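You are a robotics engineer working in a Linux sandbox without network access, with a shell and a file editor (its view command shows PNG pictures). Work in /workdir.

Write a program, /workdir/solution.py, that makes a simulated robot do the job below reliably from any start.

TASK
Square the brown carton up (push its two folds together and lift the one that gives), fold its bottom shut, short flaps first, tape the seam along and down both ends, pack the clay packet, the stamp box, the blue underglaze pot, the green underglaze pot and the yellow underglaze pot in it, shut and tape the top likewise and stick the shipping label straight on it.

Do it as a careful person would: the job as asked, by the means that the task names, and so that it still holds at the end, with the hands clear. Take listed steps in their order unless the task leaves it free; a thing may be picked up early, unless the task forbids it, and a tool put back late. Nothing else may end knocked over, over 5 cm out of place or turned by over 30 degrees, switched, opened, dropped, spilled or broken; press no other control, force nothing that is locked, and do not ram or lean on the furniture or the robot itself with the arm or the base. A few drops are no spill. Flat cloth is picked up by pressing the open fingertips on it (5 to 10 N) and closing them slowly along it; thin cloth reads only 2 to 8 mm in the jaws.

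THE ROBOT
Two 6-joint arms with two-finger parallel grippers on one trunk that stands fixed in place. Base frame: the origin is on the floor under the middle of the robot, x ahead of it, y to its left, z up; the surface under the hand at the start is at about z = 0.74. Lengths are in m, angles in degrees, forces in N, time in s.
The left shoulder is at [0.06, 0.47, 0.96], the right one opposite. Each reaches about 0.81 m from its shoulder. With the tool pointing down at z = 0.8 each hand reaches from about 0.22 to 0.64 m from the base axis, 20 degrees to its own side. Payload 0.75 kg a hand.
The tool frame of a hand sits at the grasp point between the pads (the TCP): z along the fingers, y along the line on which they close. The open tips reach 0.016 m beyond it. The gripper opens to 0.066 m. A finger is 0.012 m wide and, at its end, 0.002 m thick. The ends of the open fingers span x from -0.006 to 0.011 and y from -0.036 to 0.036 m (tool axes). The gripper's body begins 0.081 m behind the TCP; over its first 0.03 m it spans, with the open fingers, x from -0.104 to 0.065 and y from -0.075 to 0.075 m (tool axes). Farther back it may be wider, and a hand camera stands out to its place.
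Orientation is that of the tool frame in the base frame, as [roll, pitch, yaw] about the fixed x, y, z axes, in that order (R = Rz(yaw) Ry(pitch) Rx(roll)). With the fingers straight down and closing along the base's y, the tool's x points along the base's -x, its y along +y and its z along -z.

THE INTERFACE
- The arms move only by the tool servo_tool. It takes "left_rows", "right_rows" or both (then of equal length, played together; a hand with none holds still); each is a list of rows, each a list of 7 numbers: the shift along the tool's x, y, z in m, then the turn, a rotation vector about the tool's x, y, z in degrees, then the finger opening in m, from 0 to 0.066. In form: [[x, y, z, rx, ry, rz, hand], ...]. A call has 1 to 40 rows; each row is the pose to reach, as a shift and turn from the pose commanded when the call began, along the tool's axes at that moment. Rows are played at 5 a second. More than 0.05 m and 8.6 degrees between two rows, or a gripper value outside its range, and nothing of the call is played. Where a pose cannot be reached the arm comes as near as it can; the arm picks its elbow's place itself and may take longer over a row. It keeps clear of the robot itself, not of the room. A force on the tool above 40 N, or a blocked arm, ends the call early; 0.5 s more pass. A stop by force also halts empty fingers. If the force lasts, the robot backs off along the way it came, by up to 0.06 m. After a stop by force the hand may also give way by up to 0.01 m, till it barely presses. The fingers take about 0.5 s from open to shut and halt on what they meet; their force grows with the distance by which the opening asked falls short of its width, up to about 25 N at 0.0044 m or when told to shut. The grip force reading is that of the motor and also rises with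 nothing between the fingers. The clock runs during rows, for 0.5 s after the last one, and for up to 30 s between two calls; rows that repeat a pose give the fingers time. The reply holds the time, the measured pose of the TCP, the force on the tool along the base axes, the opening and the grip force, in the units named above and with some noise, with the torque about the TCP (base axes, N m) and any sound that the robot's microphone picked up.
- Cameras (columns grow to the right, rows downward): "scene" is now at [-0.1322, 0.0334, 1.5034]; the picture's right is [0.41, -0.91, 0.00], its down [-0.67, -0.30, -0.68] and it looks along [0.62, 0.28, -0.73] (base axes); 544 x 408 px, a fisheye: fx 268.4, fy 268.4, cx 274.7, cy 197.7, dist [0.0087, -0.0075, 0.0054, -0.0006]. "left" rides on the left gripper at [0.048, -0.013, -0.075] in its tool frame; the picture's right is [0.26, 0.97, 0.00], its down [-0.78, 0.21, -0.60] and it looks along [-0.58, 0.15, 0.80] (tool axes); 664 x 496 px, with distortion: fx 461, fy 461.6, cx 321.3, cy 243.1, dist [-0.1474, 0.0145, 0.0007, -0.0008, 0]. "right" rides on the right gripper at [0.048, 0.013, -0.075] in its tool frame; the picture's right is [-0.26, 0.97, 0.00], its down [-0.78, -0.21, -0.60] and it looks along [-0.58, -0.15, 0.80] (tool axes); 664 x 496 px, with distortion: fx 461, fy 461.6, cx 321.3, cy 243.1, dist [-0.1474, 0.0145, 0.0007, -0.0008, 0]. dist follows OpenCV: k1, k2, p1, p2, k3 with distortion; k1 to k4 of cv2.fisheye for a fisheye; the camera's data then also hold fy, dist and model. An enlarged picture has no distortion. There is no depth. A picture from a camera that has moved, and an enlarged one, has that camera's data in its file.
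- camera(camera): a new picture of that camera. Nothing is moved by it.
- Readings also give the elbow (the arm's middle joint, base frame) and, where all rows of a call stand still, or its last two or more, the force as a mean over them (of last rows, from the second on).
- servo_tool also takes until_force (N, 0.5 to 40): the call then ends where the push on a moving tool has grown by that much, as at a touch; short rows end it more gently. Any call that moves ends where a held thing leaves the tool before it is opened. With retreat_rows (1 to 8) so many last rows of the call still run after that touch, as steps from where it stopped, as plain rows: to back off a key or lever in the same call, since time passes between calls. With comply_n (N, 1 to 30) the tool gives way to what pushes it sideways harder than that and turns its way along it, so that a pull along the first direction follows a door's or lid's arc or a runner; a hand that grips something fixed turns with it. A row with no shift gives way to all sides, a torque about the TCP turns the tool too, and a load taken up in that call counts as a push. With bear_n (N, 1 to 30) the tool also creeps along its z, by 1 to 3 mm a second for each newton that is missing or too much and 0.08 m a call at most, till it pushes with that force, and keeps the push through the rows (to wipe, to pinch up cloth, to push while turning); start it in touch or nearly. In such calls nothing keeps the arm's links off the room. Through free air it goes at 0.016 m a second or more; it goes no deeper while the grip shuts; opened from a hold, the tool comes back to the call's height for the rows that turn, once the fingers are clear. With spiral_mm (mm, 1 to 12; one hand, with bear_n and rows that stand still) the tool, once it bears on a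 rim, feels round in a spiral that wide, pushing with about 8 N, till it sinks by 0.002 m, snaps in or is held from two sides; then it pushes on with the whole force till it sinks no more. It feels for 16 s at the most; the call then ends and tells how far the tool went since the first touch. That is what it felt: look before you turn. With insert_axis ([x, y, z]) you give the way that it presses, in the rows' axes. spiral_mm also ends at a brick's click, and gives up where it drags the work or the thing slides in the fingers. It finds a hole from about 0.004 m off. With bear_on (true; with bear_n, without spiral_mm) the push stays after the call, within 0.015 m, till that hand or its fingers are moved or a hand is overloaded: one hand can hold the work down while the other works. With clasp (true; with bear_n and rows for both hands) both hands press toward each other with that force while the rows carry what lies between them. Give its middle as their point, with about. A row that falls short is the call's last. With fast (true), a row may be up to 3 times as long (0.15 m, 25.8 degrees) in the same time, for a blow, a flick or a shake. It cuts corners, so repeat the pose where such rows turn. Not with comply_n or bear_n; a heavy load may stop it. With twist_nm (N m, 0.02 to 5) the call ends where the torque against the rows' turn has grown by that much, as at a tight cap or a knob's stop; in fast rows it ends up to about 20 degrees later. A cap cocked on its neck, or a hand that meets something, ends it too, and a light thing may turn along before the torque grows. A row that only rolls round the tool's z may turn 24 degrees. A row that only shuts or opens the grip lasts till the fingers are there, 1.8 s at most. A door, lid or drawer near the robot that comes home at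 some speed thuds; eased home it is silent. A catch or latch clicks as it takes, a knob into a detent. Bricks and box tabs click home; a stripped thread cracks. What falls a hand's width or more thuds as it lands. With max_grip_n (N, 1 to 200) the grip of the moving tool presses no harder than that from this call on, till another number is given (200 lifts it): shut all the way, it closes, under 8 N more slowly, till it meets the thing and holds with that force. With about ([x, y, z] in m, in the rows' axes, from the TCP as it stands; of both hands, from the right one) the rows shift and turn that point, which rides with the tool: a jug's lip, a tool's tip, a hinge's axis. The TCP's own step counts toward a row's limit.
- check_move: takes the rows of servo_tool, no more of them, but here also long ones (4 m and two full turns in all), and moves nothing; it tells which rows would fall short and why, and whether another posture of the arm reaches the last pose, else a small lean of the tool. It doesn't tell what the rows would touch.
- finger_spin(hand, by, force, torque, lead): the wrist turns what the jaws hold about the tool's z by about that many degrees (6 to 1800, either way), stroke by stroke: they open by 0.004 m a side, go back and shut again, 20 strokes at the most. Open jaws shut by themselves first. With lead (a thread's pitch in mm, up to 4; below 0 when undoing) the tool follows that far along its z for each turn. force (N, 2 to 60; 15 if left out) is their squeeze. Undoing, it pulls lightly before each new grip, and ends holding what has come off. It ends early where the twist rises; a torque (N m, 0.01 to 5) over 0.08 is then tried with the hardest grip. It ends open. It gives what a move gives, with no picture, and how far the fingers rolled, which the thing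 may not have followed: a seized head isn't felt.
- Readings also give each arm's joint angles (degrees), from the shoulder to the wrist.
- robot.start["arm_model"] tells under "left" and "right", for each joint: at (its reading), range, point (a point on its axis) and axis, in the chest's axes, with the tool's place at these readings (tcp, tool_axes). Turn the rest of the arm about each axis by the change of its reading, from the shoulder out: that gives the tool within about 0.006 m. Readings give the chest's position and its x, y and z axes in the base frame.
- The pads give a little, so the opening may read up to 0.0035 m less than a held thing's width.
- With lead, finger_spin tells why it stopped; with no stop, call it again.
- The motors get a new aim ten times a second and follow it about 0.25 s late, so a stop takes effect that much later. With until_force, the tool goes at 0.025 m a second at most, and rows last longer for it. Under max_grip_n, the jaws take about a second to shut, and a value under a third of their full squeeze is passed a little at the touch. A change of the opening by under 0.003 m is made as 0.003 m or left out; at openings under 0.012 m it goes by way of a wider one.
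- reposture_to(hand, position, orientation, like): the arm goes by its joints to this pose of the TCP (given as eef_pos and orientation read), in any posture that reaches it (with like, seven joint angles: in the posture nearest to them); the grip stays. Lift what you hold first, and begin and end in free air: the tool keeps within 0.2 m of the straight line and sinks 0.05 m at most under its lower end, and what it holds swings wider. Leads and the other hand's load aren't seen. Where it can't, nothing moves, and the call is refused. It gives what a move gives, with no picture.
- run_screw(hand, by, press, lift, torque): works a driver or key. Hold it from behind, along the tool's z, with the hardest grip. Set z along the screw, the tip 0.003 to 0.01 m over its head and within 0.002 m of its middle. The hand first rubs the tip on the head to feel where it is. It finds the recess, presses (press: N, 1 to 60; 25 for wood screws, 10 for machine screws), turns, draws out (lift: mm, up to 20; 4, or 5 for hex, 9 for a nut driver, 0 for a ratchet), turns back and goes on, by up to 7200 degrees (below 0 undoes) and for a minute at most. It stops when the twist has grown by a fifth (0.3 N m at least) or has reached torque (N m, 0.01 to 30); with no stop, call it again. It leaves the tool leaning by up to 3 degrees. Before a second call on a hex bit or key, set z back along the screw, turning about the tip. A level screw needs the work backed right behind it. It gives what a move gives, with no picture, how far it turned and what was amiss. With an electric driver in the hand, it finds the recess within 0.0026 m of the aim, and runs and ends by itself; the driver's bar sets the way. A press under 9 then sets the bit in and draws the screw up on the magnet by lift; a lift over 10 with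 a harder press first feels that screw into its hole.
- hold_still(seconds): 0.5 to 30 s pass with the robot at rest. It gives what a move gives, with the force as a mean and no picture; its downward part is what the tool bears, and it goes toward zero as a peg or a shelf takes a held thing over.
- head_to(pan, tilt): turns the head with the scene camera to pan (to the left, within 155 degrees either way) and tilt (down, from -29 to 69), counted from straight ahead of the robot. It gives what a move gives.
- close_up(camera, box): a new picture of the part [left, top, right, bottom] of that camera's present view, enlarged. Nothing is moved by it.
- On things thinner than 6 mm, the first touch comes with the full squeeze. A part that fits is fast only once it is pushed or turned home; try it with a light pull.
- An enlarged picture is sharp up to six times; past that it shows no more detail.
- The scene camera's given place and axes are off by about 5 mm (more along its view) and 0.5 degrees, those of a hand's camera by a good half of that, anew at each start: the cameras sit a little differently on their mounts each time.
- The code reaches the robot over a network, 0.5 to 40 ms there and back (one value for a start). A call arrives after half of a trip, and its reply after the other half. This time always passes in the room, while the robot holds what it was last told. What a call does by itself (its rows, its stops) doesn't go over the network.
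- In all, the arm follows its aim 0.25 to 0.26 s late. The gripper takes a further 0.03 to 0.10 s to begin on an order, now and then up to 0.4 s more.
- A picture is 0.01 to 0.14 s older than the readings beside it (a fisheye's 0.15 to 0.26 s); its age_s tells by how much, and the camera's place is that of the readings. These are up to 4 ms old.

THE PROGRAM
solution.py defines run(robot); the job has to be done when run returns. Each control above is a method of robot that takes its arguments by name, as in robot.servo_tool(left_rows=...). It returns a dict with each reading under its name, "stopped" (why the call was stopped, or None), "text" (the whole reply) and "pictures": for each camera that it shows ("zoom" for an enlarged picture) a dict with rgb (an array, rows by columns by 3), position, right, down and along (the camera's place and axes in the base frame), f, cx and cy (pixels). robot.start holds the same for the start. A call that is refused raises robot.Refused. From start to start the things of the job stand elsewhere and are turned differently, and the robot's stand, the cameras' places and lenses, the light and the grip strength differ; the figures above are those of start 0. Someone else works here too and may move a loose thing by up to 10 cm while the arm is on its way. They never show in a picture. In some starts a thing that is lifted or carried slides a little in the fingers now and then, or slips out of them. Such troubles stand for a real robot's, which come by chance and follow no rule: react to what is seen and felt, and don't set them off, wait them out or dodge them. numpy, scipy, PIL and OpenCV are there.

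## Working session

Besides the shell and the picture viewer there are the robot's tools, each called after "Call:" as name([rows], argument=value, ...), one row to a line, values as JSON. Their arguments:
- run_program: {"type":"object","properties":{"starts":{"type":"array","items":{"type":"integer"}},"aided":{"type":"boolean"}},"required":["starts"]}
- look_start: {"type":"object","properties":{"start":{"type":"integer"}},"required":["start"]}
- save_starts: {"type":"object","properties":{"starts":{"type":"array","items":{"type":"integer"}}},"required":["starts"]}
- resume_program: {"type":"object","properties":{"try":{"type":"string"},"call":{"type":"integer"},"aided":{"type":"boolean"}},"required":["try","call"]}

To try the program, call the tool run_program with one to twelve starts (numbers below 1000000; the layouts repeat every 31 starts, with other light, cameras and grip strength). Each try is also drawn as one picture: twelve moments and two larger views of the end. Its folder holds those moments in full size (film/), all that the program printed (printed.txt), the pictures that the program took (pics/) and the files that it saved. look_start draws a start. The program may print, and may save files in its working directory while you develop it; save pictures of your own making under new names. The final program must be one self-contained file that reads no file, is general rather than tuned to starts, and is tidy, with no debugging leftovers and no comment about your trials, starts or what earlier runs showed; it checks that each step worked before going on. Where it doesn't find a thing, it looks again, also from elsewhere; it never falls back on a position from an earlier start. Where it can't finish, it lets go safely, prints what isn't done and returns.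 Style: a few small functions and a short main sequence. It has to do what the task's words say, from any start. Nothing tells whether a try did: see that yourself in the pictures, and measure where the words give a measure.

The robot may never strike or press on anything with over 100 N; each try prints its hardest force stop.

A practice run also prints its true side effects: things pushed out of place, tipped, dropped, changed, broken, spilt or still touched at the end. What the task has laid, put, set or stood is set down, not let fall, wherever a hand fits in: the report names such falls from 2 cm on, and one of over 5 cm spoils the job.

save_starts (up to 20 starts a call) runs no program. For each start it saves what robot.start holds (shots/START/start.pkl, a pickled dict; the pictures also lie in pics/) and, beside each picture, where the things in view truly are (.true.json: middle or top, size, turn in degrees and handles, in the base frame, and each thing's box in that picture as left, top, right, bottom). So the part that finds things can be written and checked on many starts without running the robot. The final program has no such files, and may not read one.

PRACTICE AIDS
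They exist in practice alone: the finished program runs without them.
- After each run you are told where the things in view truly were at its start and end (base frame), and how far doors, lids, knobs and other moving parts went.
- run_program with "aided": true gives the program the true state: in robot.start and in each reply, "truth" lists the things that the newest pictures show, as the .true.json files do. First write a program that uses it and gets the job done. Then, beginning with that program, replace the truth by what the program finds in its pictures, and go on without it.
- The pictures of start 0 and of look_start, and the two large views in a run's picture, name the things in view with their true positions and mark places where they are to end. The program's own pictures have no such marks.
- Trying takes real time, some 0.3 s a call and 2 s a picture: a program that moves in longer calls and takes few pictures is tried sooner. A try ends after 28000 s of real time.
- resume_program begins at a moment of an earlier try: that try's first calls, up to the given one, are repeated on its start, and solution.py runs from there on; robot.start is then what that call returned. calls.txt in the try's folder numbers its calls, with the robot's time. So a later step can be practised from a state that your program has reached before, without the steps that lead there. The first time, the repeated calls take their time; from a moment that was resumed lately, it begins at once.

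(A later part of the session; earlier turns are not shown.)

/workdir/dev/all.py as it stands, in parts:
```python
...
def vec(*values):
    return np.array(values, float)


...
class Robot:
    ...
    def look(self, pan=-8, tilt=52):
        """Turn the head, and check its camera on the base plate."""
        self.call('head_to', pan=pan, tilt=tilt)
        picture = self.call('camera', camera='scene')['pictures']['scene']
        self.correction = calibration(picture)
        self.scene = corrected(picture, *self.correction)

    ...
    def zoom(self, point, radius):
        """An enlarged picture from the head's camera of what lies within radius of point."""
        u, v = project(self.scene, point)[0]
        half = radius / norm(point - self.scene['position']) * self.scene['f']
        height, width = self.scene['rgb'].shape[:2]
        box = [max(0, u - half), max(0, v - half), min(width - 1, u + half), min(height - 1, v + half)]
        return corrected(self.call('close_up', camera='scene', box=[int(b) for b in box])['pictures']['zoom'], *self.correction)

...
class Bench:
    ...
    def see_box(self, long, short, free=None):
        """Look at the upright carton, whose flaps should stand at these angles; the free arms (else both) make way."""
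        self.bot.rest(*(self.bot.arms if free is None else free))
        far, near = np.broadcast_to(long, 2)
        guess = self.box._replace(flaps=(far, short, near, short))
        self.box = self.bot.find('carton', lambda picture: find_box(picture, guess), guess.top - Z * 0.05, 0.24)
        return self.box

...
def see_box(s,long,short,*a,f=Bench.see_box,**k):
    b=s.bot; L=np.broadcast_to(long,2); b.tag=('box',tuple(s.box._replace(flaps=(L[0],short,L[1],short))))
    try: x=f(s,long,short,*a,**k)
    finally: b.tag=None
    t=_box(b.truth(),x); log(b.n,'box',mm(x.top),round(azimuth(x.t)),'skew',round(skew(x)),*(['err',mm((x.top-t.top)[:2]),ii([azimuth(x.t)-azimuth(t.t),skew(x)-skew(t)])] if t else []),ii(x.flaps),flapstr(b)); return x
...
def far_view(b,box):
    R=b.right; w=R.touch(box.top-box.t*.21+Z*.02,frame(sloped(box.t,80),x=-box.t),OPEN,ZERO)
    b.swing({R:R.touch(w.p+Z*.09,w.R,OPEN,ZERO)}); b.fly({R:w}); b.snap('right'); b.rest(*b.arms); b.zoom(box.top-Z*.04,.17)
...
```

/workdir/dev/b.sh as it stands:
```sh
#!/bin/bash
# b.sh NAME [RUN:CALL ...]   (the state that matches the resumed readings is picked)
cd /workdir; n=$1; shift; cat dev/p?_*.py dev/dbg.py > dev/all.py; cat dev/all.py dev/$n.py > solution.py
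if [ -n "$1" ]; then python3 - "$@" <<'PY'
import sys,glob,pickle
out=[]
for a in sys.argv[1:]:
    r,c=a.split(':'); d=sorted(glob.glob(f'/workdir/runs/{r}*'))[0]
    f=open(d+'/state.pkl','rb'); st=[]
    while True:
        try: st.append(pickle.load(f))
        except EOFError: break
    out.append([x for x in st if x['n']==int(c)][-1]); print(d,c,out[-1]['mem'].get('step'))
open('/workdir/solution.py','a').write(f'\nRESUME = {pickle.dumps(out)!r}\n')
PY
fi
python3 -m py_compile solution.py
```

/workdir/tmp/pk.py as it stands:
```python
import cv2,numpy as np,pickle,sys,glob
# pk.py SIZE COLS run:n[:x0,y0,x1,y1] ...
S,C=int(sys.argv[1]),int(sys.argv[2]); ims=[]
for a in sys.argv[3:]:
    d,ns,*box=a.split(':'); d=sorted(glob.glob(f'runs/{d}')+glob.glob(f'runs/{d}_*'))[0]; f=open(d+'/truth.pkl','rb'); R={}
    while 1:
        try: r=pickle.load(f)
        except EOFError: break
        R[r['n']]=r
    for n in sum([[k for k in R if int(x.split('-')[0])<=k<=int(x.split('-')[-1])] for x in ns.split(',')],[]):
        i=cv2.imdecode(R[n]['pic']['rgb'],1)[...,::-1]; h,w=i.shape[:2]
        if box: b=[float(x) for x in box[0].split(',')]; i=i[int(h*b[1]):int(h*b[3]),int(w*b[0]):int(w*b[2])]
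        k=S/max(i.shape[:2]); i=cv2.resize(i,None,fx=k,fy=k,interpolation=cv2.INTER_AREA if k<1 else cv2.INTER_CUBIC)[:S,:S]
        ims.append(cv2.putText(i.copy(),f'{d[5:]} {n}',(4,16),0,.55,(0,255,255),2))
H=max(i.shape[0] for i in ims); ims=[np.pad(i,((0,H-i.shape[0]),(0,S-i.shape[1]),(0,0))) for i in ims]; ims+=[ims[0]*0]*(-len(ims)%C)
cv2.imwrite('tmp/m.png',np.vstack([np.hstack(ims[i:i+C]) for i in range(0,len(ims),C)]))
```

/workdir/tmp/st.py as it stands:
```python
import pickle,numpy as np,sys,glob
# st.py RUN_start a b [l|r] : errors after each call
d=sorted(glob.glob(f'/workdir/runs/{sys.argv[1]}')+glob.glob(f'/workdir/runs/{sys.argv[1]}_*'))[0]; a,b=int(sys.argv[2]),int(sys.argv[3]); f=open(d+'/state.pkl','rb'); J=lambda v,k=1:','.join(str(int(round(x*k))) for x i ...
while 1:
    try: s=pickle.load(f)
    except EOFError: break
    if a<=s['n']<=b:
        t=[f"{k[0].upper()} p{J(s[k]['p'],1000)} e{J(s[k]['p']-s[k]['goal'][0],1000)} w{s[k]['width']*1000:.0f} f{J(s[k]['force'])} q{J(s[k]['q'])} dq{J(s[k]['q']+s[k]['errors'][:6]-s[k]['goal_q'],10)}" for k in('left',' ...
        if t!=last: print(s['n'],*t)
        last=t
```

Call:
run_program(starts=[8,14,15,17,18,19,23,24], aided=true)

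```text
start 8: the program ran to its end; ended at 1089 s after 538 calls; force stops 0; side effects: none; picture: runs/128_start8/film.png
truly, at the start (base frame, m): brown carton middle [0.425, -0.153, 0.742], turned -90.0 degrees; clay packet middle [0.395, 0.248, 0.759], turned 107.0 degrees; brown carton inside top [0.375, -0.153, 0.818], turned -90.0 degrees; stamp box middle [0.462, 0.027, 0.756], turned 105.0 degrees; blue underglaze pot middle [0.387, 0.128, 0.763], turned -87.0 degrees; green underglaze pot middle [0.322, 0.17, 0.763], turned 30.0 degrees; yellow underglaze pot middle [0.499, 0.186, 0.763], turned -138.0 degrees; shipping label middle [0.585, 0.092, 0.815], turned -90.0 degrees; brown carton left bottom flap middle [0.335, -0.118, 0.748], turned to 0.0 degrees (shut 90.0, open 0.0); brown carton front bottom flap middle [0.331, -0.153, 0.742], turned to 0.0 degrees (shut 90.0, open 0.0); brown carton left wall middle [0.425, -0.118, 0.748], turned to 2.0 degrees (shut 90.0, open 0.0); brown carton left top flap middle [0.515, -0.118, 0.748], turned to 0.0 degrees (shut 90.0, open 0.0); brown carton back bottom flap middle [0.331, -0.303, 0.751], turned to 0.0 degrees (shut 90.0, open 0.0); brown carton front top flap middle [0.519, -0.153, 0.742], turned to 0.0 degrees (shut 90.0, open 0.0); brown carton back wall middle [0.425, -0.303, 0.751], turned to 178.0 degrees (shut 90.0, open 0.0); label feeder middle [0.611, 0.092, 0.777], turned -90.0 degrees
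truly, at the end (base frame, m): brown carton middle [0.439, -0.04, 0.797], turned -41.0 degrees; green underglaze pot middle [0.393, -0.096, 0.766], turned 81.0 degrees; shipping label middle [0.419, -0.073, 0.855], turned -127.0 degrees; middle mould piece middle [0.435, 0.563, 0.779], turned -98.0 degrees; middle mould piece middle [0.5, 0.478, 0.779], turned -85.0 degrees; red wedge middle [0.425, 0.686, 0.797], turned -90.0 degrees; red tape gun middle [0.484, -0.538, 0.769], turned 10.0 degrees; pressure block middle [0.545, 0.565, 0.775], turned -86.0 degrees; brown carton back top flap middle [0.368, -0.131, 0.853], turned to 90.2 degrees (shut 90.0, open 0.0); brown carton back wall middle [0.343, -0.16, 0.797], turned to 92.5 degrees (shut 90.0, open 0.0); brown carton right top flap middle [0.446, -0.15, 0.846], turned to 94.7 degrees (shut 90.0, open 0.0); slip funnel middle [0.425, 0.737, 0.769], turned -90.0 degrees
truly, parts that move: brown carton left bottom flap turns from 90 (shut) to 0 (open) degrees: 0 at the start, -3 to 155.2 on the way, 89.7 at the end; brown carton front bottom flap turns from 90 (shut) to 0 (open) degrees: 0 at the start, -32.3 to 90.5 on the way, 90 at the end; brown carton left wall turns from 90 (shut) to 0 (open) degrees: 2 at the start, 2 to 135 on the way, 87.5 at the end; brown carton left top flap turns from 90 (shut) to 0 (open) degrees: 0 at the start, -85.2 to 146.5 on the way, 90.9 at the end; brown carton back bottom flap turns from 90 (shut) to 0 (open) degrees: 0 at the start, -30.9 to 90.5 on the way, 90.1 at the end; brown carton front top flap turns from 90 (shut) to 0 (open) degrees: 0 at the start, -123.5 to 90.4 on the way, 90.4 at the end; brown carton back wall turns from 90 (shut) to 0 (open) degrees: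 178 at the start, 45 to 178 on the way, 92.5 at the end; brown carton back top flap turns from 90 (shut) to 0 (open) degrees: 0 at the start, -30.7 to 90.5 on the way, 90.2 at the end

start 14: the program ran to its end; ended at 1087 s after 537 calls; force stops 0; side effects: none; picture: runs/128_start14/film.png
truly, at the start (base frame, m): brown carton middle [0.422, -0.146, 0.742], turned -71.0 degrees; clay packet middle [0.308, 0.308, 0.759], turned -48.0 degrees; brown carton inside top [0.375, -0.162, 0.818], turned -71.0 degrees; stamp box middle [0.478, 0.132, 0.756], turned 122.0 degrees; blue underglaze pot middle [0.403, 0.022, 0.763], turned 43.0 degrees; green underglaze pot middle [0.322, 0.138, 0.763], turned 136.0 degrees; yellow underglaze pot middle [0.463, 0.237, 0.763], turned 141.0 degrees; shipping label middle [0.603, 0.167, 0.815], turned -124.0 degrees; brown carton left bottom flap middle [0.326, -0.141, 0.748], turned to 0.0 degrees (shut 90.0, open 0.0); brown carton left wall middle [0.411, -0.113, 0.748], turned to 2.0 degrees (shut 90.0, open 0.0); brown carton front bottom flap middle [0.333, -0.176, 0.742], turned to 0.0 degrees (shut 90.0, open 0.0); brown carton left top flap middle [0.496, -0.084, 0.748], turned to 0.0 degrees (shut 90.0, open 0.0); brown carton front top flap middle [0.511, -0.116, 0.742], turned to 0.0 degrees (shut 90.0, open 0.0); brown carton back bottom flap middle [0.382, -0.318, 0.751], turned to 0.0 degrees (shut 90.0, open 0.0); brown carton back wall middle [0.47, -0.288, 0.751], turned to 178.0 degrees (shut 90.0, open 0.0); brown carton back top flap middle [0.559, -0.258, 0.751], turned to 0.0 degrees (shut 90.0, open 0.0)
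truly, at the end (base frame, m): brown carton middle [0.435, -0.04, 0.797], turned -38.0 degrees; green underglaze pot middle [0.392, -0.095, 0.766], turned -168.0 degrees; shipping label middle [0.406, -0.081, 0.855], turned -128.0 degrees; middle mould piece middle [0.435, 0.614, 0.779], turned -98.0 degrees; red tape gun middle [0.457, -0.495, 0.769], turned 7.0 degrees; middle mould piece middle [0.5, 0.529, 0.779], turned -85.0 degrees; red wedge middle [0.425, 0.736, 0.797], turned -90.0 degrees; brown carton back top flap middle [0.369, -0.134, 0.853], turned to 90.2 degrees (shut 90.0, open 0.0); pressure block middle [0.545, 0.615, 0.775], turned -86.0 degrees; brown carton back wall middle [0.345, -0.165, 0.797], turned to 92.3 degrees (shut 90.0, open 0.0); brown carton right top flap middle [0.448, -0.148, 0.846], turned to 94.6 degrees (shut 90.0, open 0.0); brown carton right wall middle [0.478, -0.171, 0.797], turned to 87.7 degrees (shut 90.0, open 0.0)
truly, parts that move: brown carton left bottom flap turns from 90 (shut) to 0 (open) degrees: 0 at the start, -0.9 to 153.3 on the way, 89.7 at the end; brown carton left wall turns from 90 (shut) to 0 (open) degrees: 2 at the start, 2 to 135 on the way, 87.7 at the end; brown carton front bottom flap turns from 90 (shut) to 0 (open) degrees: 0 at the start, -32.3 to 90.5 on the way, 90 at the end; brown carton left top flap turns from 90 (shut) to 0 (open) degrees: 0 at the start, -85.1 to 146.5 on the way, 90.8 at the end; brown carton front top flap turns from 90 (shut) to 0 (open) degrees: 0 at the start, -126.1 to 90.4 on the way, 90.4 at the end; brown carton back bottom flap turns from 90 (shut) to 0 (open) degrees: 0 at the start, -30.4 to 90.5 on the way, 89.8 at the end; brown carton back wall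 turns from 90 (shut) to 0 (open) degrees: 178 at the start, 45 to 178 on the way, 92.3 at the end; brown carton back top flap turns from 90 (shut) to 0 (open) degrees: 0 at the start, -29.5 to 90.5 on the way, 90.2 at the end

start 15: the program ran to its end; ended at 1093 s after 539 calls; force stops 0; side effects: none; picture: runs/128_start15/film.png
truly, at the start (base frame, m): brown carton middle [0.458, -0.116, 0.742], turned -106.0 degrees; clay packet middle [0.409, 0.068, 0.759], turned 1.0 degrees; brown carton inside top [0.41, -0.102, 0.818], turned -106.0 degrees; stamp box middle [0.435, 0.263, 0.756], turned -150.0 degrees; blue underglaze pot middle [0.307, 0.042, 0.763], turned 135.0 degrees; green underglaze pot middle [0.452, 0.167, 0.763], turned 3.0 degrees; yellow underglaze pot middle [0.499, 0.1, 0.763], turned 84.0 degrees; shipping label middle [0.62, 0.133, 0.815], turned -123.0 degrees; brown carton front bottom flap middle [0.367, -0.09, 0.742], turned to 0.0 degrees (shut 90.0, open 0.0); brown carton left bottom flap middle [0.381, -0.058, 0.748], turned to 0.0 degrees (shut 90.0, open 0.0); brown carton back bottom flap middle [0.327, -0.235, 0.751], turned to 0.0 degrees (shut 90.0, open 0.0); brown carton left wall middle [0.467, -0.082, 0.748], turned to 2.0 degrees (shut 90.0, open 0.0); brown carton back wall middle [0.417, -0.26, 0.751], turned to 178.0 degrees (shut 90.0, open 0.0); brown carton left top flap middle [0.554, -0.107, 0.748], turned to 0.0 degrees (shut 90.0, open 0.0); brown carton front top flap middle [0.548, -0.141, 0.742], turned to 0.0 degrees (shut 90.0, open 0.0); brown carton back top flap middle [0.507, -0.286, 0.751], turned to 0.0 degrees (shut 90.0, open 0.0)
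truly, at the end (base frame, m): brown carton middle [0.436, -0.044, 0.797], turned -39.0 degrees; green underglaze pot middle [0.396, -0.1, 0.766], turned 57.0 degrees; shipping label middle [0.411, -0.082, 0.855], turned -129.0 degrees; middle mould piece middle [0.485, 0.563, 0.779], turned -98.0 degrees; red tape gun middle [0.501, -0.465, 0.769], turned 13.0 degrees; middle mould piece middle [0.55, 0.478, 0.779], turned -85.0 degrees; red wedge middle [0.475, 0.686, 0.797], turned -90.0 degrees; brown carton back top flap middle [0.367, -0.137, 0.853], turned to 90.4 degrees (shut 90.0, open 0.0); brown carton back wall middle [0.343, -0.167, 0.797], turned to 91.9 degrees (shut 90.0, open 0.0); brown carton right top flap middle [0.446, -0.153, 0.846], turned to 94.5 degrees (shut 90.0, open 0.0); pressure block middle [0.595, 0.565, 0.775], turned -86.0 degrees; brown carton right wall middle [0.477, -0.176, 0.797], turned to 88.1 degrees (shut 90.0, open 0.0); slip funnel middle [0.475, 0.737, 0.769], turned -90.0 degrees
truly, parts that move: brown carton front bottom flap turns from 90 (shut) to 0 (open) degrees: 0 at the start, -29.2 to 90.8 on the way, 90 at the end; brown carton left bottom flap turns from 90 (shut) to 0 (open) degrees: 0 at the start, -1.5 to 153.9 on the way, 89.7 at the end; brown carton back bottom flap turns from 90 (shut) to 0 (open) degrees: 0 at the start, -30.7 to 90.6 on the way, 90 at the end; brown carton left wall turns from 90 (shut) to 0 (open) degrees: 2 at the start, 2 to 135 on the way, 88.1 at the end; brown carton back wall turns from 90 (shut) to 0 (open) degrees: 178 at the start, 45 to 178 on the way, 91.9 at the end; brown carton left top flap turns from 90 (shut) to 0 (open) degrees: 0 at the start, -84.7 to 146.6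 on the way, 92.6 at the end; brown carton front top flap turns from 90 (shut) to 0 (open) degrees: 0 at the start, -122.4 to 90.5 on the way, 90.4 at the end; brown carton back top flap turns from 90 (shut) to 0 (open) degrees: 0 at the start, -30.3 to 90.8 on the way, 90.4 at the end

start 17: the program ran to its end; ended at 1108 s after 537 calls; force stops 0; side effects: none; picture: runs/128_start17/film.png
truly, at the start (base frame, m): brown carton middle [0.391, -0.22, 0.742], turned -6.0 degrees; clay packet middle [0.441, 0.175, 0.759], turned -16.0 degrees; brown carton inside top [0.386, -0.269, 0.818], turned -6.0 degrees; stamp box middle [0.529, -0.044, 0.756], turned 66.0 degrees; blue underglaze pot middle [0.357, 0.107, 0.763], turned -150.0 degrees; green underglaze pot middle [0.403, 0.012, 0.763], turned 137.0 degrees; yellow underglaze pot middle [0.298, -0.005, 0.763], turned 21.0 degrees; shipping label middle [0.595, 0.135, 0.815], turned -84.0 degrees; brown carton left wall middle [0.356, -0.216, 0.748], turned to 2.0 degrees (shut 90.0, open 0.0); brown carton left top flap middle [0.366, -0.127, 0.748], turned to 0.0 degrees (shut 90.0, open 0.0); brown carton front top flap middle [0.401, -0.127, 0.742], turned to 0.0 degrees (shut 90.0, open 0.0); brown carton left bottom flap middle [0.347, -0.306, 0.748], turned to 0.0 degrees (shut 90.0, open 0.0); brown carton front bottom flap middle [0.381, -0.313, 0.742], turned to 0.0 degrees (shut 90.0, open 0.0); brown carton back wall middle [0.54, -0.236, 0.751], turned to 178.0 degrees (shut 90.0, open 0.0); brown carton back top flap middle [0.55, -0.143, 0.751], turned to 0.0 degrees (shut 90.0, open 0.0); brown carton back bottom flap middle [0.53, -0.329, 0.751], turned to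 0.0 degrees (shut 90.0, open 0.0)
truly, at the end (base frame, m): brown carton middle [0.438, -0.036, 0.797], turned -40.0 degrees; green underglaze pot middle [0.395, -0.091, 0.766], turned -169.0 degrees; shipping label middle [0.416, -0.077, 0.855], turned -128.0 degrees; middle mould piece middle [0.435, 0.563, 0.779], turned -98.0 degrees; middle mould piece middle [0.5, 0.478, 0.779], turned -85.0 degrees; red tape gun middle [0.448, -0.555, 0.769], turned 15.0 degrees; red wedge middle [0.425, 0.686, 0.797], turned -90.0 degrees; pressure block middle [0.545, 0.565, 0.775], turned -86.0 degrees; brown carton back top flap middle [0.37, -0.129, 0.853], turned to 90.4 degrees (shut 90.0, open 0.0); brown carton back wall middle [0.345, -0.158, 0.797], turned to 92.6 degrees (shut 90.0, open 0.0); brown carton right top flap middle [0.447, -0.146, 0.846], turned to 94.6 degrees (shut 90.0, open 0.0); slip funnel middle [0.425, 0.737, 0.769], turned -90.0 degrees
truly, parts that move: brown carton left wall turns from 90 (shut) to 0 (open) degrees: 2 at the start, 2 to 135 on the way, 87.4 at the end; brown carton left top flap turns from 90 (shut) to 0 (open) degrees: 0 at the start, -85.9 to 146.6 on the way, 91 at the end; brown carton front top flap turns from 90 (shut) to 0 (open) degrees: 0 at the start, -127.1 to 90.4 on the way, 90.4 at the end; brown carton left bottom flap turns from 90 (shut) to 0 (open) degrees: 0 at the start, -2.3 to 155.1 on the way, 89.7 at the end; brown carton front bottom flap turns from 90 (shut) to 0 (open) degrees: 0 at the start, -33.4 to 90.6 on the way, 90.1 at the end; brown carton back wall turns from 90 (shut) to 0 (open) degrees: 178 at the start, 45 to 178 on the way, 92.6 at the end; brown carton back top flap turns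 from 90 (shut) to 0 (open) degrees: 0 at the start, -32.7 to 90.7 on the way, 90.4 at the end; brown carton back bottom flap turns from 90 (shut) to 0 (open) degrees: 0 at the start, -32.1 to 90.5 on the way, 90.1 at the end

start 18: the program ran to its end; ended at 1166 s after 569 calls; force stops 0; side effects: none; picture: runs/128_start18/film.png
truly, at the start (base frame, m): brown carton middle [0.464, -0.216, 0.742], turned -69.0 degrees; clay packet middle [0.341, 0.159, 0.759], turned 143.0 degrees; brown carton inside top [0.417, -0.234, 0.818], turned -69.0 degrees; stamp box middle [0.636, -0.091, 0.756], turned 164.0 degrees; blue underglaze pot middle [0.477, 0.08, 0.763], turned -40.0 degrees; green underglaze pot middle [0.531, 0.206, 0.763], turned -95.0 degrees; yellow underglaze pot middle [0.515, -0.021, 0.763], turned 131.0 degrees; shipping label middle [0.633, 0.088, 0.815], turned -90.0 degrees; red wedge middle [0.475, 0.636, 0.797], turned -90.0 degrees; slip funnel middle [0.475, 0.687, 0.769], turned -90.0 degrees; slip funnel middle [0.475, 0.733, 0.769], turned -90.0 degrees; slip funnel middle [0.475, 0.779, 0.769], turned -90.0 degrees; funnel stand middle [0.475, 0.732, 0.751], turned -90.0 degrees; slip funnel middle [0.475, 0.825, 0.769], turned -90.0 degrees; middle mould piece middle [0.485, 0.513, 0.779], turned -98.0 degrees; brown carton left bottom flap middle [0.367, -0.215, 0.748], turned to 0.0 degrees (shut 90.0, open 0.0)
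truly, at the end (base frame, m): brown carton middle [0.437, -0.047, 0.797], turned -39.0 degrees; green underglaze pot middle [0.396, -0.103, 0.766], turned -42.0 degrees; shipping label middle [0.416, -0.088, 0.855], turned -127.0 degrees; middle mould piece middle [0.485, 0.513, 0.779], turned -98.0 degrees; red wedge middle [0.475, 0.636, 0.797], turned -90.0 degrees; middle mould piece middle [0.55, 0.428, 0.779], turned -85.0 degrees; brown carton back top flap middle [0.37, -0.141, 0.853], turned to 90.3 degrees (shut 90.0, open 0.0); red tape gun middle [0.496, -0.63, 0.769], turned -1.0 degrees; brown carton back wall middle [0.346, -0.171, 0.797], turned to 92.5 degrees (shut 90.0, open 0.0); slip funnel middle [0.475, 0.687, 0.769], turned -90.0 degrees; brown carton right top flap middle [0.448, -0.157, 0.846], turned to 94.5 degrees (shut 90.0, open 0.0); pressure block middle [0.595, 0.515, 0.775], turned -86.0 degrees; slip funnel middle [0.475, 0.733, 0.769], turned -90.0 degrees; brown carton right wall middle [0.478, -0.18, 0.797], turned to 87.5 degrees (shut 90.0, open 0.0)
truly, parts that move: brown carton left bottom flap turns from 90 (shut) to 0 (open) degrees: 0 at the start, -1.5 to 154.6 on the way, 89.7 at the end; brown carton front bottom flap turns from 90 (shut) to 0 (open) degrees: 0 at the start, -32.7 to 90.6 on the way, 90 at the end; brown carton left wall turns from 90 (shut) to 0 (open) degrees: 2 at the start, 2 to 135 on the way, 87.5 at the end; brown carton back bottom flap turns from 90 (shut) to 0 (open) degrees: 0 at the start, -32.8 to 90.5 on the way, 89.7 at the end; brown carton back wall turns from 90 (shut) to 0 (open) degrees: 178 at the start, 45 to 178 on the way, 92.5 at the end; brown carton left top flap turns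 from 90 (shut) to 0 (open) degrees: 0 at the start, -84.8 to 146.5 on the way, 90.3 at the end; brown carton front top flap turns from 90 (shut) to 0 (open) degrees: 0 at the start, -122.2 to 90.4 on the way, 90.3 at the end; brown carton back top flap turns from 90 (shut) to 0 (open) degrees: 0 at the start, -32.2 to 90.5 on the way, 90.3 at the end

start 19: the program ran to its end; ended at 1087 s after 538 calls; force stops 0; side effects: none; picture: runs/128_start19/film.png
truly, at the start (base frame, m): brown carton middle [0.431, -0.054, 0.742], turned -74.0 degrees; clay packet middle [0.379, 0.195, 0.759], turned 174.0 degrees; brown carton inside top [0.384, -0.068, 0.818], turned -74.0 degrees; stamp box middle [0.465, 0.266, 0.756], turned -179.0 degrees; blue underglaze pot middle [0.504, 0.118, 0.763], turned 15.0 degrees; green underglaze pot middle [0.357, 0.296, 0.763], turned -151.0 degrees; yellow underglaze pot middle [0.305, 0.144, 0.763], turned -18.0 degrees; shipping label middle [0.624, 0.114, 0.815], turned -66.0 degrees; brown carton left bottom flap middle [0.335, -0.046, 0.748], turned to 0.0 degrees (shut 90.0, open 0.0); brown carton front bottom flap middle [0.341, -0.081, 0.742], turned to 0.0 degrees (shut 90.0, open 0.0); brown carton left wall middle [0.422, -0.021, 0.748], turned to 2.0 degrees (shut 90.0, open 0.0); brown carton back bottom flap middle [0.383, -0.225, 0.751], turned to 0.0 degrees (shut 90.0, open 0.0); brown carton back wall middle [0.473, -0.198, 0.751], turned to 178.0 degrees (shut 90.0, open 0.0); brown carton left top flap middle [0.508, 0.004, 0.748], turned to 0.0 degrees (shut 90.0, open 0.0); brown carton front top flap middle [0.521, -0.028, 0.742], turned to 0.0 degrees (shut 90.0, open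 0.0); brown carton back top flap middle [0.563, -0.172, 0.751], turned to 0.0 degrees (shut 90.0, open 0.0)
truly, at the end (base frame, m): brown carton middle [0.437, -0.04, 0.797], turned -40.0 degrees; green underglaze pot middle [0.39, -0.094, 0.766], turned -99.0 degrees; shipping label middle [0.415, -0.079, 0.855], turned -128.0 degrees; middle mould piece middle [0.435, 0.614, 0.779], turned -98.0 degrees; middle mould piece middle [0.5, 0.529, 0.779], turned -85.0 degrees; red tape gun middle [0.528, -0.528, 0.769], turned 15.0 degrees; red wedge middle [0.425, 0.736, 0.797], turned -90.0 degrees; brown carton back top flap middle [0.366, -0.132, 0.853], turned to 90.5 degrees (shut 90.0, open 0.0); pressure block middle [0.545, 0.615, 0.775], turned -86.0 degrees; brown carton back wall middle [0.341, -0.161, 0.797], turned to 92.0 degrees (shut 90.0, open 0.0); brown carton right top flap middle [0.445, -0.149, 0.846], turned to 94.6 degrees (shut 90.0, open 0.0); brown carton right wall middle [0.474, -0.173, 0.797], turned to 88.0 degrees (shut 90.0, open 0.0)
truly, parts that move: brown carton left bottom flap turns from 90 (shut) to 0 (open) degrees: 0 at the start, -3 to 154.6 on the way, 89.7 at the end; brown carton front bottom flap turns from 90 (shut) to 0 (open) degrees: 0 at the start, -32.2 to 90.9 on the way, 90 at the end; brown carton left wall turns from 90 (shut) to 0 (open) degrees: 2 at the start, 2 to 135 on the way, 88 at the end; brown carton back bottom flap turns from 90 (shut) to 0 (open) degrees: 0 at the start, -32.5 to 90.6 on the way, 90 at the end; brown carton back wall turns from 90 (shut) to 0 (open) degrees: 178 at the start, 45 to 178 on the way, 92 at the end; brown carton left top flap turns from 90 (shut) to 0 (open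) degrees: 0 at the start, -85.4 to 146.6 on the way, 92.6 at the end; brown carton front top flap turns from 90 (shut) to 0 (open) degrees: 0 at the start, -126.1 to 90.5 on the way, 90.4 at the end; brown carton back top flap turns from 90 (shut) to 0 (open) degrees: 0 at the start, -30.8 to 90.8 on the way, 90.5 at the end

start 23: the program ran to its end; ended at 1145 s after 561 calls; force stops 1, the hardest at 46 N; side effects: none; picture: runs/128_start23/film.png
truly, at the start (base frame, m): brown carton middle [0.331, -0.165, 0.742], turned -82.0 degrees; clay packet middle [0.482, 0.134, 0.759], turned -74.0 degrees; brown carton inside top [0.282, -0.172, 0.818], turned -82.0 degrees; stamp box middle [0.467, 0.013, 0.756], turned 73.0 degrees; blue underglaze pot middle [0.363, 0.248, 0.763], turned -43.0 degrees; green underglaze pot middle [0.362, 0.067, 0.763], turned 76.0 degrees; yellow underglaze pot middle [0.292, -0.002, 0.763], turned -66.0 degrees; shipping label middle [0.616, 0.059, 0.815], turned -92.0 degrees; brown carton back wall middle [0.352, -0.314, 0.751], turned to 178.0 degrees (shut 90.0, open 0.0); brown carton left wall middle [0.327, -0.13, 0.748], turned to 2.0 degrees (shut 90.0, open 0.0); brown carton front top flap middle [0.424, -0.152, 0.742], turned to 0.0 degrees (shut 90.0, open 0.0); brown carton back top flap middle [0.445, -0.301, 0.751], turned to 0.0 degrees (shut 90.0, open 0.0); brown carton left top flap middle [0.416, -0.118, 0.748], turned to 0.0 degrees (shut 90.0, open 0.0); brown carton front bottom flap middle [0.238, -0.178, 0.742], turned to 0.0 degrees (shut 90.0, open 0.0); brown carton back bottom flap middle [0.259, -0.326, 0.751], turned to 0.0 degrees (shut 90.0, open 0.0); brown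 carton left bottom flap middle [0.238, -0.142, 0.748], turned to 0.0 degrees (shut 90.0, open 0.0)
truly, at the end (base frame, m): brown carton middle [0.427, -0.046, 0.797], turned -40.0 degrees; green underglaze pot middle [0.391, -0.103, 0.766], turned 115.0 degrees; shipping label middle [0.4, -0.087, 0.855], turned -128.0 degrees; middle mould piece middle [0.435, 0.563, 0.779], turned -98.0 degrees; middle mould piece middle [0.5, 0.478, 0.779], turned -85.0 degrees; red wedge middle [0.425, 0.686, 0.797], turned -90.0 degrees; red tape gun middle [0.496, -0.517, 0.769], turned 5.0 degrees; pressure block middle [0.545, 0.565, 0.775], turned -86.0 degrees; brown carton back top flap middle [0.358, -0.139, 0.853], turned to 90.3 degrees (shut 90.0, open 0.0); brown carton back wall middle [0.334, -0.168, 0.797], turned to 92.5 degrees (shut 90.0, open 0.0); brown carton right top flap middle [0.436, -0.156, 0.846], turned to 94.5 degrees (shut 90.0, open 0.0); slip funnel middle [0.425, 0.737, 0.769], turned -90.0 degrees; brown carton right wall middle [0.466, -0.179, 0.797], turned to 87.5 degrees (shut 90.0, open 0.0)
truly, parts that move: brown carton back wall turns from 90 (shut) to 0 (open) degrees: 178 at the start, 45 to 178 on the way, 92.5 at the end; brown carton left wall turns from 90 (shut) to 0 (open) degrees: 2 at the start, 2 to 135 on the way, 87.5 at the end; brown carton front top flap turns from 90 (shut) to 0 (open) degrees: 0 at the start, -121.5 to 90.4 on the way, 90.3 at the end; brown carton back top flap turns from 90 (shut) to 0 (open) degrees: 0 at the start, -30.2 to 90.4 on the way, 90.3 at the end; brown carton left top flap turns from 90 (shut) to 0 (open) degrees: 0 at the start, -85.3 to 146.5 on the way, 90.3 at the end; brown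 carton front bottom flap turns from 90 (shut) to 0 (open) degrees: 0 at the start, -31.8 to 90.4 on the way, 90 at the end; brown carton back bottom flap turns from 90 (shut) to 0 (open) degrees: 0 at the start, -30.5 to 90.5 on the way, 90 at the end; brown carton left bottom flap turns from 90 (shut) to 0 (open) degrees: 0 at the start, -0.5 to 152.5 on the way, 89.7 at the end

start 24: the program ran to its end; ended at 1109 s after 546 calls; force stops 0; side effects: none; picture: runs/128_start24/film.png
truly, at the start (base frame, m): brown carton middle [0.454, -0.101, 0.742], turned -73.0 degrees; clay packet middle [0.479, 0.312, 0.759], turned -62.0 degrees; brown carton inside top [0.406, -0.116, 0.818], turned -73.0 degrees; stamp box middle [0.488, 0.104, 0.756], turned -90.0 degrees; blue underglaze pot middle [0.332, 0.331, 0.763], turned 44.0 degrees; green underglaze pot middle [0.32, 0.239, 0.763], turned -124.0 degrees; yellow underglaze pot middle [0.404, 0.141, 0.763], turned 51.0 degrees; shipping label middle [0.583, 0.153, 0.815], turned -84.0 degrees; brown carton left bottom flap middle [0.357, -0.094, 0.748], turned to 0.0 degrees (shut 90.0, open 0.0); brown carton front bottom flap middle [0.364, -0.129, 0.742], turned to 0.0 degrees (shut 90.0, open 0.0); brown carton left wall middle [0.443, -0.068, 0.748], turned to 2.0 degrees (shut 90.0, open 0.0); brown carton back bottom flap middle [0.408, -0.272, 0.751], turned to 0.0 degrees (shut 90.0, open 0.0); brown carton left top flap middle [0.529, -0.042, 0.748], turned to 0.0 degrees (shut 90.0, open 0.0); label feeder middle [0.609, 0.156, 0.777], turned -84.0 degrees; brown carton front top flap middle [0.543, -0.074, 0.742], turned to 0.0 degrees (shut 90.0, open 0.0); brown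 carton back wall middle [0.497, -0.245, 0.751], turned to 178.0 degrees (shut 90.0, open 0.0)
truly, at the end (base frame, m): brown carton middle [0.427, -0.037, 0.797], turned -36.0 degrees; green underglaze pot middle [0.38, -0.103, 0.766], turned -67.0 degrees; shipping label middle [0.408, -0.078, 0.855], turned -124.0 degrees; red tape gun middle [0.495, -0.478, 0.769], turned 13.0 degrees; middle mould piece middle [0.5, 0.578, 0.779], turned -85.0 degrees; middle mould piece middle [0.435, 0.663, 0.779], turned -98.0 degrees; brown carton back top flap middle [0.363, -0.134, 0.853], turned to 90.4 degrees (shut 90.0, open 0.0); brown carton back wall middle [0.341, -0.164, 0.797], turned to 92.6 degrees (shut 90.0, open 0.0); brown carton right top flap middle [0.442, -0.146, 0.846], turned to 94.7 degrees (shut 90.0, open 0.0); pressure block middle [0.545, 0.665, 0.775], turned -86.0 degrees; red wedge middle [0.425, 0.786, 0.797], turned -90.0 degrees; brown carton right wall middle [0.474, -0.167, 0.797], turned to 87.4 degrees (shut 90.0, open 0.0)
truly, parts that move: brown carton left bottom flap turns from 90 (shut) to 0 (open) degrees: 0 at the start, -3.3 to 155.3 on the way, 89.7 at the end; brown carton front bottom flap turns from 90 (shut) to 0 (open) degrees: 0 at the start, -31.9 to 90.5 on the way, 90 at the end; brown carton left wall turns from 90 (shut) to 0 (open) degrees: 2 at the start, 2 to 135 on the way, 87.4 at the end; brown carton back bottom flap turns from 90 (shut) to 0 (open) degrees: 0 at the start, -31.7 to 90.5 on the way, 90.1 at the end; brown carton left top flap turns from 90 (shut) to 0 (open) degrees: 0 at the start, -84.7 to 146.6 on the way, 90.8 at the end; brown carton front top flap turns from 90 (shut) to 0 (open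) degrees: 0 at the start, -129.2 to 90.4 on the way, 90.4 at the end; brown carton back wall turns from 90 (shut) to 0 (open) degrees: 178 at the start, 45 to 178 on the way, 92.6 at the end; brown carton right bottom flap turns from 90 (shut) to 0 (open) degrees: -0 at the start, -0.3 to 159.5 on the way, 89.7 at the end
```

```bash
cd /workdir && mkdir -p dev/old/r128 && cp dev/p?_*.py dev/old/r128/ && python3 dev/s.py 128 | sed 's/#[a-z0-9]*:[0-9]* //g'; grep -h "^   down" runs/128_*/log.txt | awk '{print $4}' | tr '\n' ' '; for d in runs/128_*; do grep "^   L " $d/log.txt | sed -n '1p' | cut -c1-130; done
```

```text
128_start14 c34/34 c33/33 f f t38 o97 t92 bbb b bb g [True] b w19,18,18,18 b (0.003) bbbb bbbbb bb b bb g [True] b w17,16,16,16 bb stuck 1,27 0.4 0.83; 
128_start15 c28/29 c27/27 f f t37 o100 t92 bbb b bb g [True] b w18,17,17,17 b (0.004) bbbb bbbbb bb b bb g [True] b w16,16,15,15 bb stuck -1,32 0.0 0.75; 
128_start17 c29/35 c28/35 f f t34 o94 t90 bbb b bb g [True] b w16,15,15,14 b (0.005) bbbb bbbbb bb b bb g [True] b w13,14,13,13 bb stuck -5,32 2.3 0.83; 
128_start18 c33/34 c33/33 off R p637,-93,780 e2,0,9 r0,-1,0 f-9,-4,2 w66 |; f f f t36 o97 t90 bbb b bb g [True] b w16,15,15,15 b (0.003) bbbb bbbbb bb b bb g [True] b w15,16,15,15 bb stuck -4,31 2.3 0.7; 
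128_start19 c29/35 c33/35 f f t38 o92 t92 bbb b bb g [True] b w16,15,14,14 b (0.002) bbbb bbbbb bb b bb g [True] b w14,14,14,13 bb stuck -5,34 2.3 0.84; 
128_start23 c33/33 c32/33 off L p471,18,780 e3,-2,9 r-1,0,0 f-4,6,2 w66 |; f !117 slide_flat>gets_through r the force on the tool pass; BLOCKED 117; f f f t34 o97 t92 bbb b bb g [True] b w18,17,17,16 b (0.004) bbbb bbbbb bb b bb g !no IK 469 right 4 520,-533,968 d 0.544 persist>seal>tape>t; [True] b w16,15,15,16 bb stuck -1,29 1.6 0.75; 
128_start24 c34/35 c35/35 f f t35 o94 t92 bbb b bb g [True] b w20,20,19,19 b (-0.005) bbbb bbbbb bb b bb g [True] b w18,18,18,18 bb stuck -5,33 3.5 0.69; 
128_start8 c35/35 c35/35 f f t36 o97 t92 bbb b bb g [True] b w16,15,15,15 b (0.0) bbbb bbbbb bb b bb g [True] b w14,14,14,14 bb stuck -3,40 4.3 0.84; 
e0,0,0 e0,0,0 e1,1,1 e0,1,-1 e0,2,2 e3,-3,4 e3,1,5 e-2,-3,2 e-2,-6,6 e0,-1,-1 e0,1,0 e-1,0,1 e0,0,0 e0,1,1 e-1,1,0 e1,-3,6 e5,3,5 e-2,-5,3 e-3,-7,6 e0,-2,0 e-1,1,0 e-1,0,-1 e-4,0,-2 e-1,-1,-2 e3,1,2 e2,-3,8 e3,-1,7 e-2,-6,4 e-3,-7,10 e1,-1,1 e0,0,0 e0,1,0 e0,1,0 e0,0,0 e2,3,4 e0,1,2 e3,-2,5 e4,-1,6 e-2,-3,3 e-3,-5,6 e0,-1,1 e0,1,0 e-1,1,0 e0,2,-1 e-1,0,-1 e-1,0,-1 e2,-4,7 e5,0,6 e-4,-2,4 e-2,-6,8 e-1,-2,3 e0,0,0 e0,0,0 e0,0,0 e0,0,0 e0,0,0 e3,-2,6 e5,1,6 e-3,-5,6 e-4,-5,1 e2,-2,0 e1,0,1 e0,1,0 e1,0,1 e-1,1,0 e-2,0,-1 e3,-4,5 e6,1,6 e3,1,2 e4,-2,8 e1,-2,-1 e0,0,0 e0,0,0 e-1,0,1 e0,-2,-1 e0,0,0 e0,-2,5 e0,0,0 e-2,-1,2 e-1,-6,6 e-1,-2,-1    L ('605,166,824', -124.0, 0, [0.815, 0.834], 'tool', '24,17,31') tip 571,192,829 e 4,-2,11 w 3
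   L ('622,132,825', -123.0, 0, [0.815, 0.834], 'tool', '25,19,30') tip 587,157,828 e 4,-2,11 w 4
   L ('598,135,824', -81.0, 0, [0.815, 0.833], 'tool', '33,14,26') tip 556,124,833 e 6,-4,15 w 0
   L ('637,88,824', -86.0, 0, [0.815, 0.834], 'tool', '31,17,28') tip 592,83,830 e 5,-4,12 w 0
   L ('627,116,824', -62.0, 0, [0.815, 0.834], 'tool', '35,17,28') tip 587,91,831 e 5,-3,14 w 3
   L ('619,59,825', -90.0, 0, [0.815, 0.834], 'tool', '27,19,27') tip 576,59,827 e 4,-3,10 w 3
   L ('587,154,825', -80.0, 0, [0.815, 0.835], 'tool', '31,24,26') tip 541,143,824 e 3,-4,7 w 26
   L ('588,93,824', -85.0, 0, [0.815, 0.833], 'tool', '33,17,27') tip 544,87,830 e 4,-5,13 w 0
```

```bash
cd /workdir; ls runs/128_start8 runs/128_start8/film | head -30; grep -B3 -A3 "slide_flat" runs/128_start23/log.txt | cut -c1-250; python3 tmp/st.py 128_start23 114 117
```

```text
runs/128_start8:
calls.txt
film
film.png
log.txt
pics
printed.txt
solution.py
state.pkl
truth.pkl

runs/128_start8/film:
00_0s.png
01_58s.png
02_122s.png
03_249s.png
04_381s.png
05_439s.png
06_608s.png
07_622s.png
08_732s.png
09_873s.png
10_928s.png
11_1089s.png
   down L p378,363,775 e0,0,0 r0,0,0 f1,-1,4 w49 q24,16,136,-27,11,46 |
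## open 111
114 flat -34,-110,0 -82
   ! 117 persist>open_carton>bring_flat_in>slide_flat>gets_through stopped in row 7 (right hand): the force on the tool passed its limit at 46 N (the readings are from after the stop); the commanded pose is now the measured one
117 L p331,-91,774 e0,0,0 r0,0,0 f-3,8,2 w20 q66,62,45,-3,58,7 | R p288,-385,766 e0,0,0 r0,0,0 f2,4,2 w20 q21,13,143,-2,27,-8 |
BLOCKED 117
121 flat -31,-101,0 -85
114 L p301,470,1081 e1,0,1 w66 f0,0,-3 q2,-22,109,-3,90,0 dq-649,-712,634,-1,255,-89 R p300,-471,1084 e0,-1,4 w66 f-2,-1,-1 q0,-23,109,-1,95,4 dq-199,-94,-275,2,360,159
115 L p324,-95,898 e-1,2,-6 w20 f-4,9,-1 q67,49,45,-2,65,10 dq-1,-102,-8,1,82,2 R p286,-390,902 e-1,-1,-3 w20 f0,0,2 q20,-13,136,-1,59,-13 dq-2,-193,-80,2,283,-11
116 L p328,-98,788 e3,0,-2 w20 f-4,9,1 q67,60,45,-3,58,10 dq107,47,-128,-1,-55,191 R p286,-390,791 e-1,0,1 w20 f2,0,1 q20,6,144,-1,32,-12 dq-203,-148,174,-3,-24,-286
117 L p331,-91,774 e0,0,0 w20 f-3,8,2 q66,62,45,-3,58,7 dq0,98,-38,0,-60,0 R p288,-385,766 e0,0,0 w20 f2,4,2 q21,13,143,-2,27,-8 dq-1,161,32,-3,-194,2
```

View /workdir/runs/128_start8/film.png

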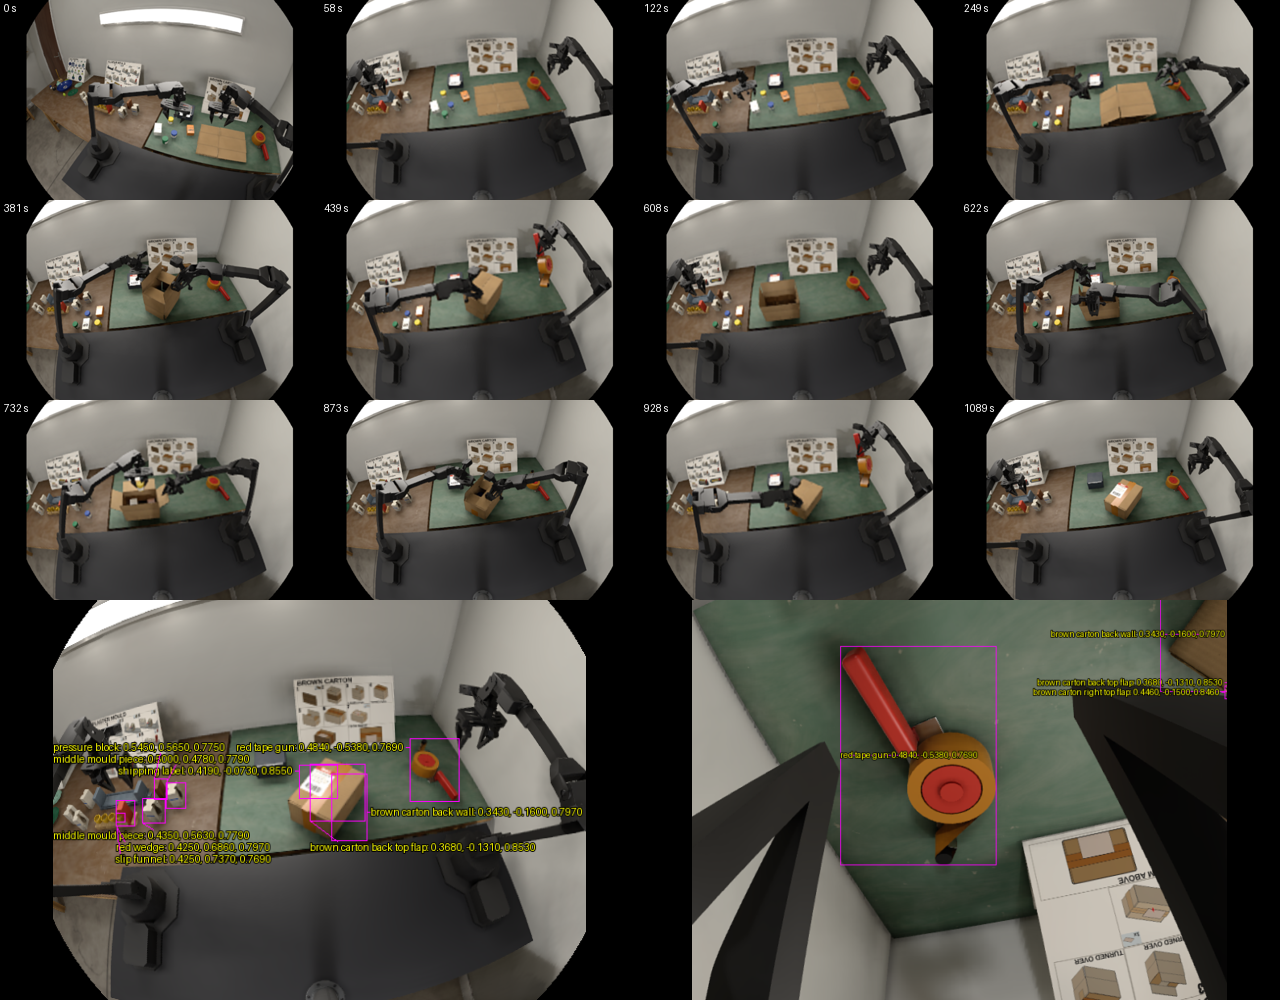

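```bash
cd /workdir && cat > dev/e29.py <<'EOF'
def main(b):
    B=b.bench; b.look(-8,35); b.zoom(vec(.79,-.2,.93),.2); b.look(); far_view(b,B.see_box(90,90))
EOF
dev/b.sh e29 128_start8:538; python3 tmp/pk.py 330 4 128_start8:514-525 128_start24:520-535
```

```text
/workdir/runs/128_start8 538 label
```

Call:
resume_program(try="128_start8", call=538, aided=true)

```text
start 8: the program ran to its end; ended at 1106 s after 12 calls; force stops 0; side effects: none; picture: runs/129_start8/film.png
truly, at the start (base frame, m): brown carton middle [0.425, -0.153, 0.742], turned -90.0 degrees; clay packet middle [0.395, 0.248, 0.759], turned 107.0 degrees; brown carton inside top [0.375, -0.153, 0.818], turned -90.0 degrees; stamp box middle [0.462, 0.027, 0.756], turned 105.0 degrees; blue underglaze pot middle [0.387, 0.128, 0.763], turned -87.0 degrees; green underglaze pot middle [0.322, 0.17, 0.763], turned 30.0 degrees; yellow underglaze pot middle [0.499, 0.186, 0.763], turned -138.0 degrees; shipping label middle [0.585, 0.092, 0.815], turned -90.0 degrees; brown carton left bottom flap middle [0.335, -0.118, 0.748], turned to 0.0 degrees (shut 90.0, open 0.0); brown carton front bottom flap middle [0.331, -0.153, 0.742], turned to 0.0 degrees (shut 90.0, open 0.0); brown carton left wall middle [0.425, -0.118, 0.748], turned to 2.0 degrees (shut 90.0, open 0.0); brown carton left top flap middle [0.515, -0.118, 0.748], turned to 0.0 degrees (shut 90.0, open 0.0); brown carton back bottom flap middle [0.331, -0.303, 0.751], turned to 0.0 degrees (shut 90.0, open 0.0); brown carton front top flap middle [0.519, -0.153, 0.742], turned to 0.0 degrees (shut 90.0, open 0.0); brown carton back wall middle [0.425, -0.303, 0.751], turned to 178.0 degrees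 (shut 90.0, open 0.0); label feeder middle [0.611, 0.092, 0.777], turned -90.0 degrees
truly, at the end (base frame, m): brown carton middle [0.439, -0.04, 0.797], turned -41.0 degrees; clay packet middle [0.345, -0.025, 0.766], turned 142.0 degrees; brown carton inside top [0.388, -0.098, 0.748], turned -41.0 degrees; stamp box middle [0.464, -0.136, 0.763], turned 137.0 degrees; blue underglaze pot middle [0.437, -0.077, 0.768], turned -34.0 degrees; green underglaze pot middle [0.393, -0.096, 0.766], turned 81.0 degrees; yellow underglaze pot middle [0.397, -0.043, 0.769], turned -88.0 degrees; shipping label middle [0.419, -0.073, 0.855], turned -127.0 degrees; middle mould piece middle [0.435, 0.563, 0.779], turned -98.0 degrees; middle mould piece middle [0.5, 0.478, 0.779], turned -85.0 degrees; red wedge middle [0.425, 0.686, 0.797], turned -90.0 degrees; red tape gun middle [0.484, -0.538, 0.769], turned 10.0 degrees; pressure block middle [0.545, 0.565, 0.775], turned -86.0 degrees; brown carton back top flap middle [0.368, -0.131, 0.853], turned to 90.2 degrees (shut 90.0, open 0.0); brown carton back wall middle [0.343, -0.16, 0.797], turned to 92.5 degrees (shut 90.0, open 0.0); brown carton right top flap middle [0.446, -0.15, 0.846], turned to 94.7 degrees (shut 90.0, open 0.0)
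truly, parts that move: brown carton left bottom flap turns from 90 (shut) to 0 (open) degrees: 0 at the start, -3 to 155.2 on the way, 89.7 at the end; brown carton front bottom flap turns from 90 (shut) to 0 (open) degrees: 0 at the start, -32.3 to 90.5 on the way, 90 at the end; brown carton left wall turns from 90 (shut) to 0 (open) degrees: 2 at the start, 2 to 135 on the way, 87.5 at the end; brown carton left top flap turns from 90 (shut) to 0 (open) degrees: 0 at the start, -85.2 to 146.5 on the way, 90.9 at the end; brown carton back bottom flap turns from 90 (shut) to 0 (open) degrees: 0 at the start, -30.9 to 90.5 on the way, 90 at the end; brown carton front top flap turns from 90 (shut) to 0 (open) degrees: 0 at the start, -123.5 to 90.4 on the way, 90.4 at the end; brown carton back wall turns from 90 (shut) to 0 (open) degrees: 178 at the start, 45 to 178 on the way, 92.5 at the end; brown carton back top flap turns from 90 (shut) to 0 (open) degrees: 0 at the start, -30.7 to 90.5 on the way, 90.2 at the end
```

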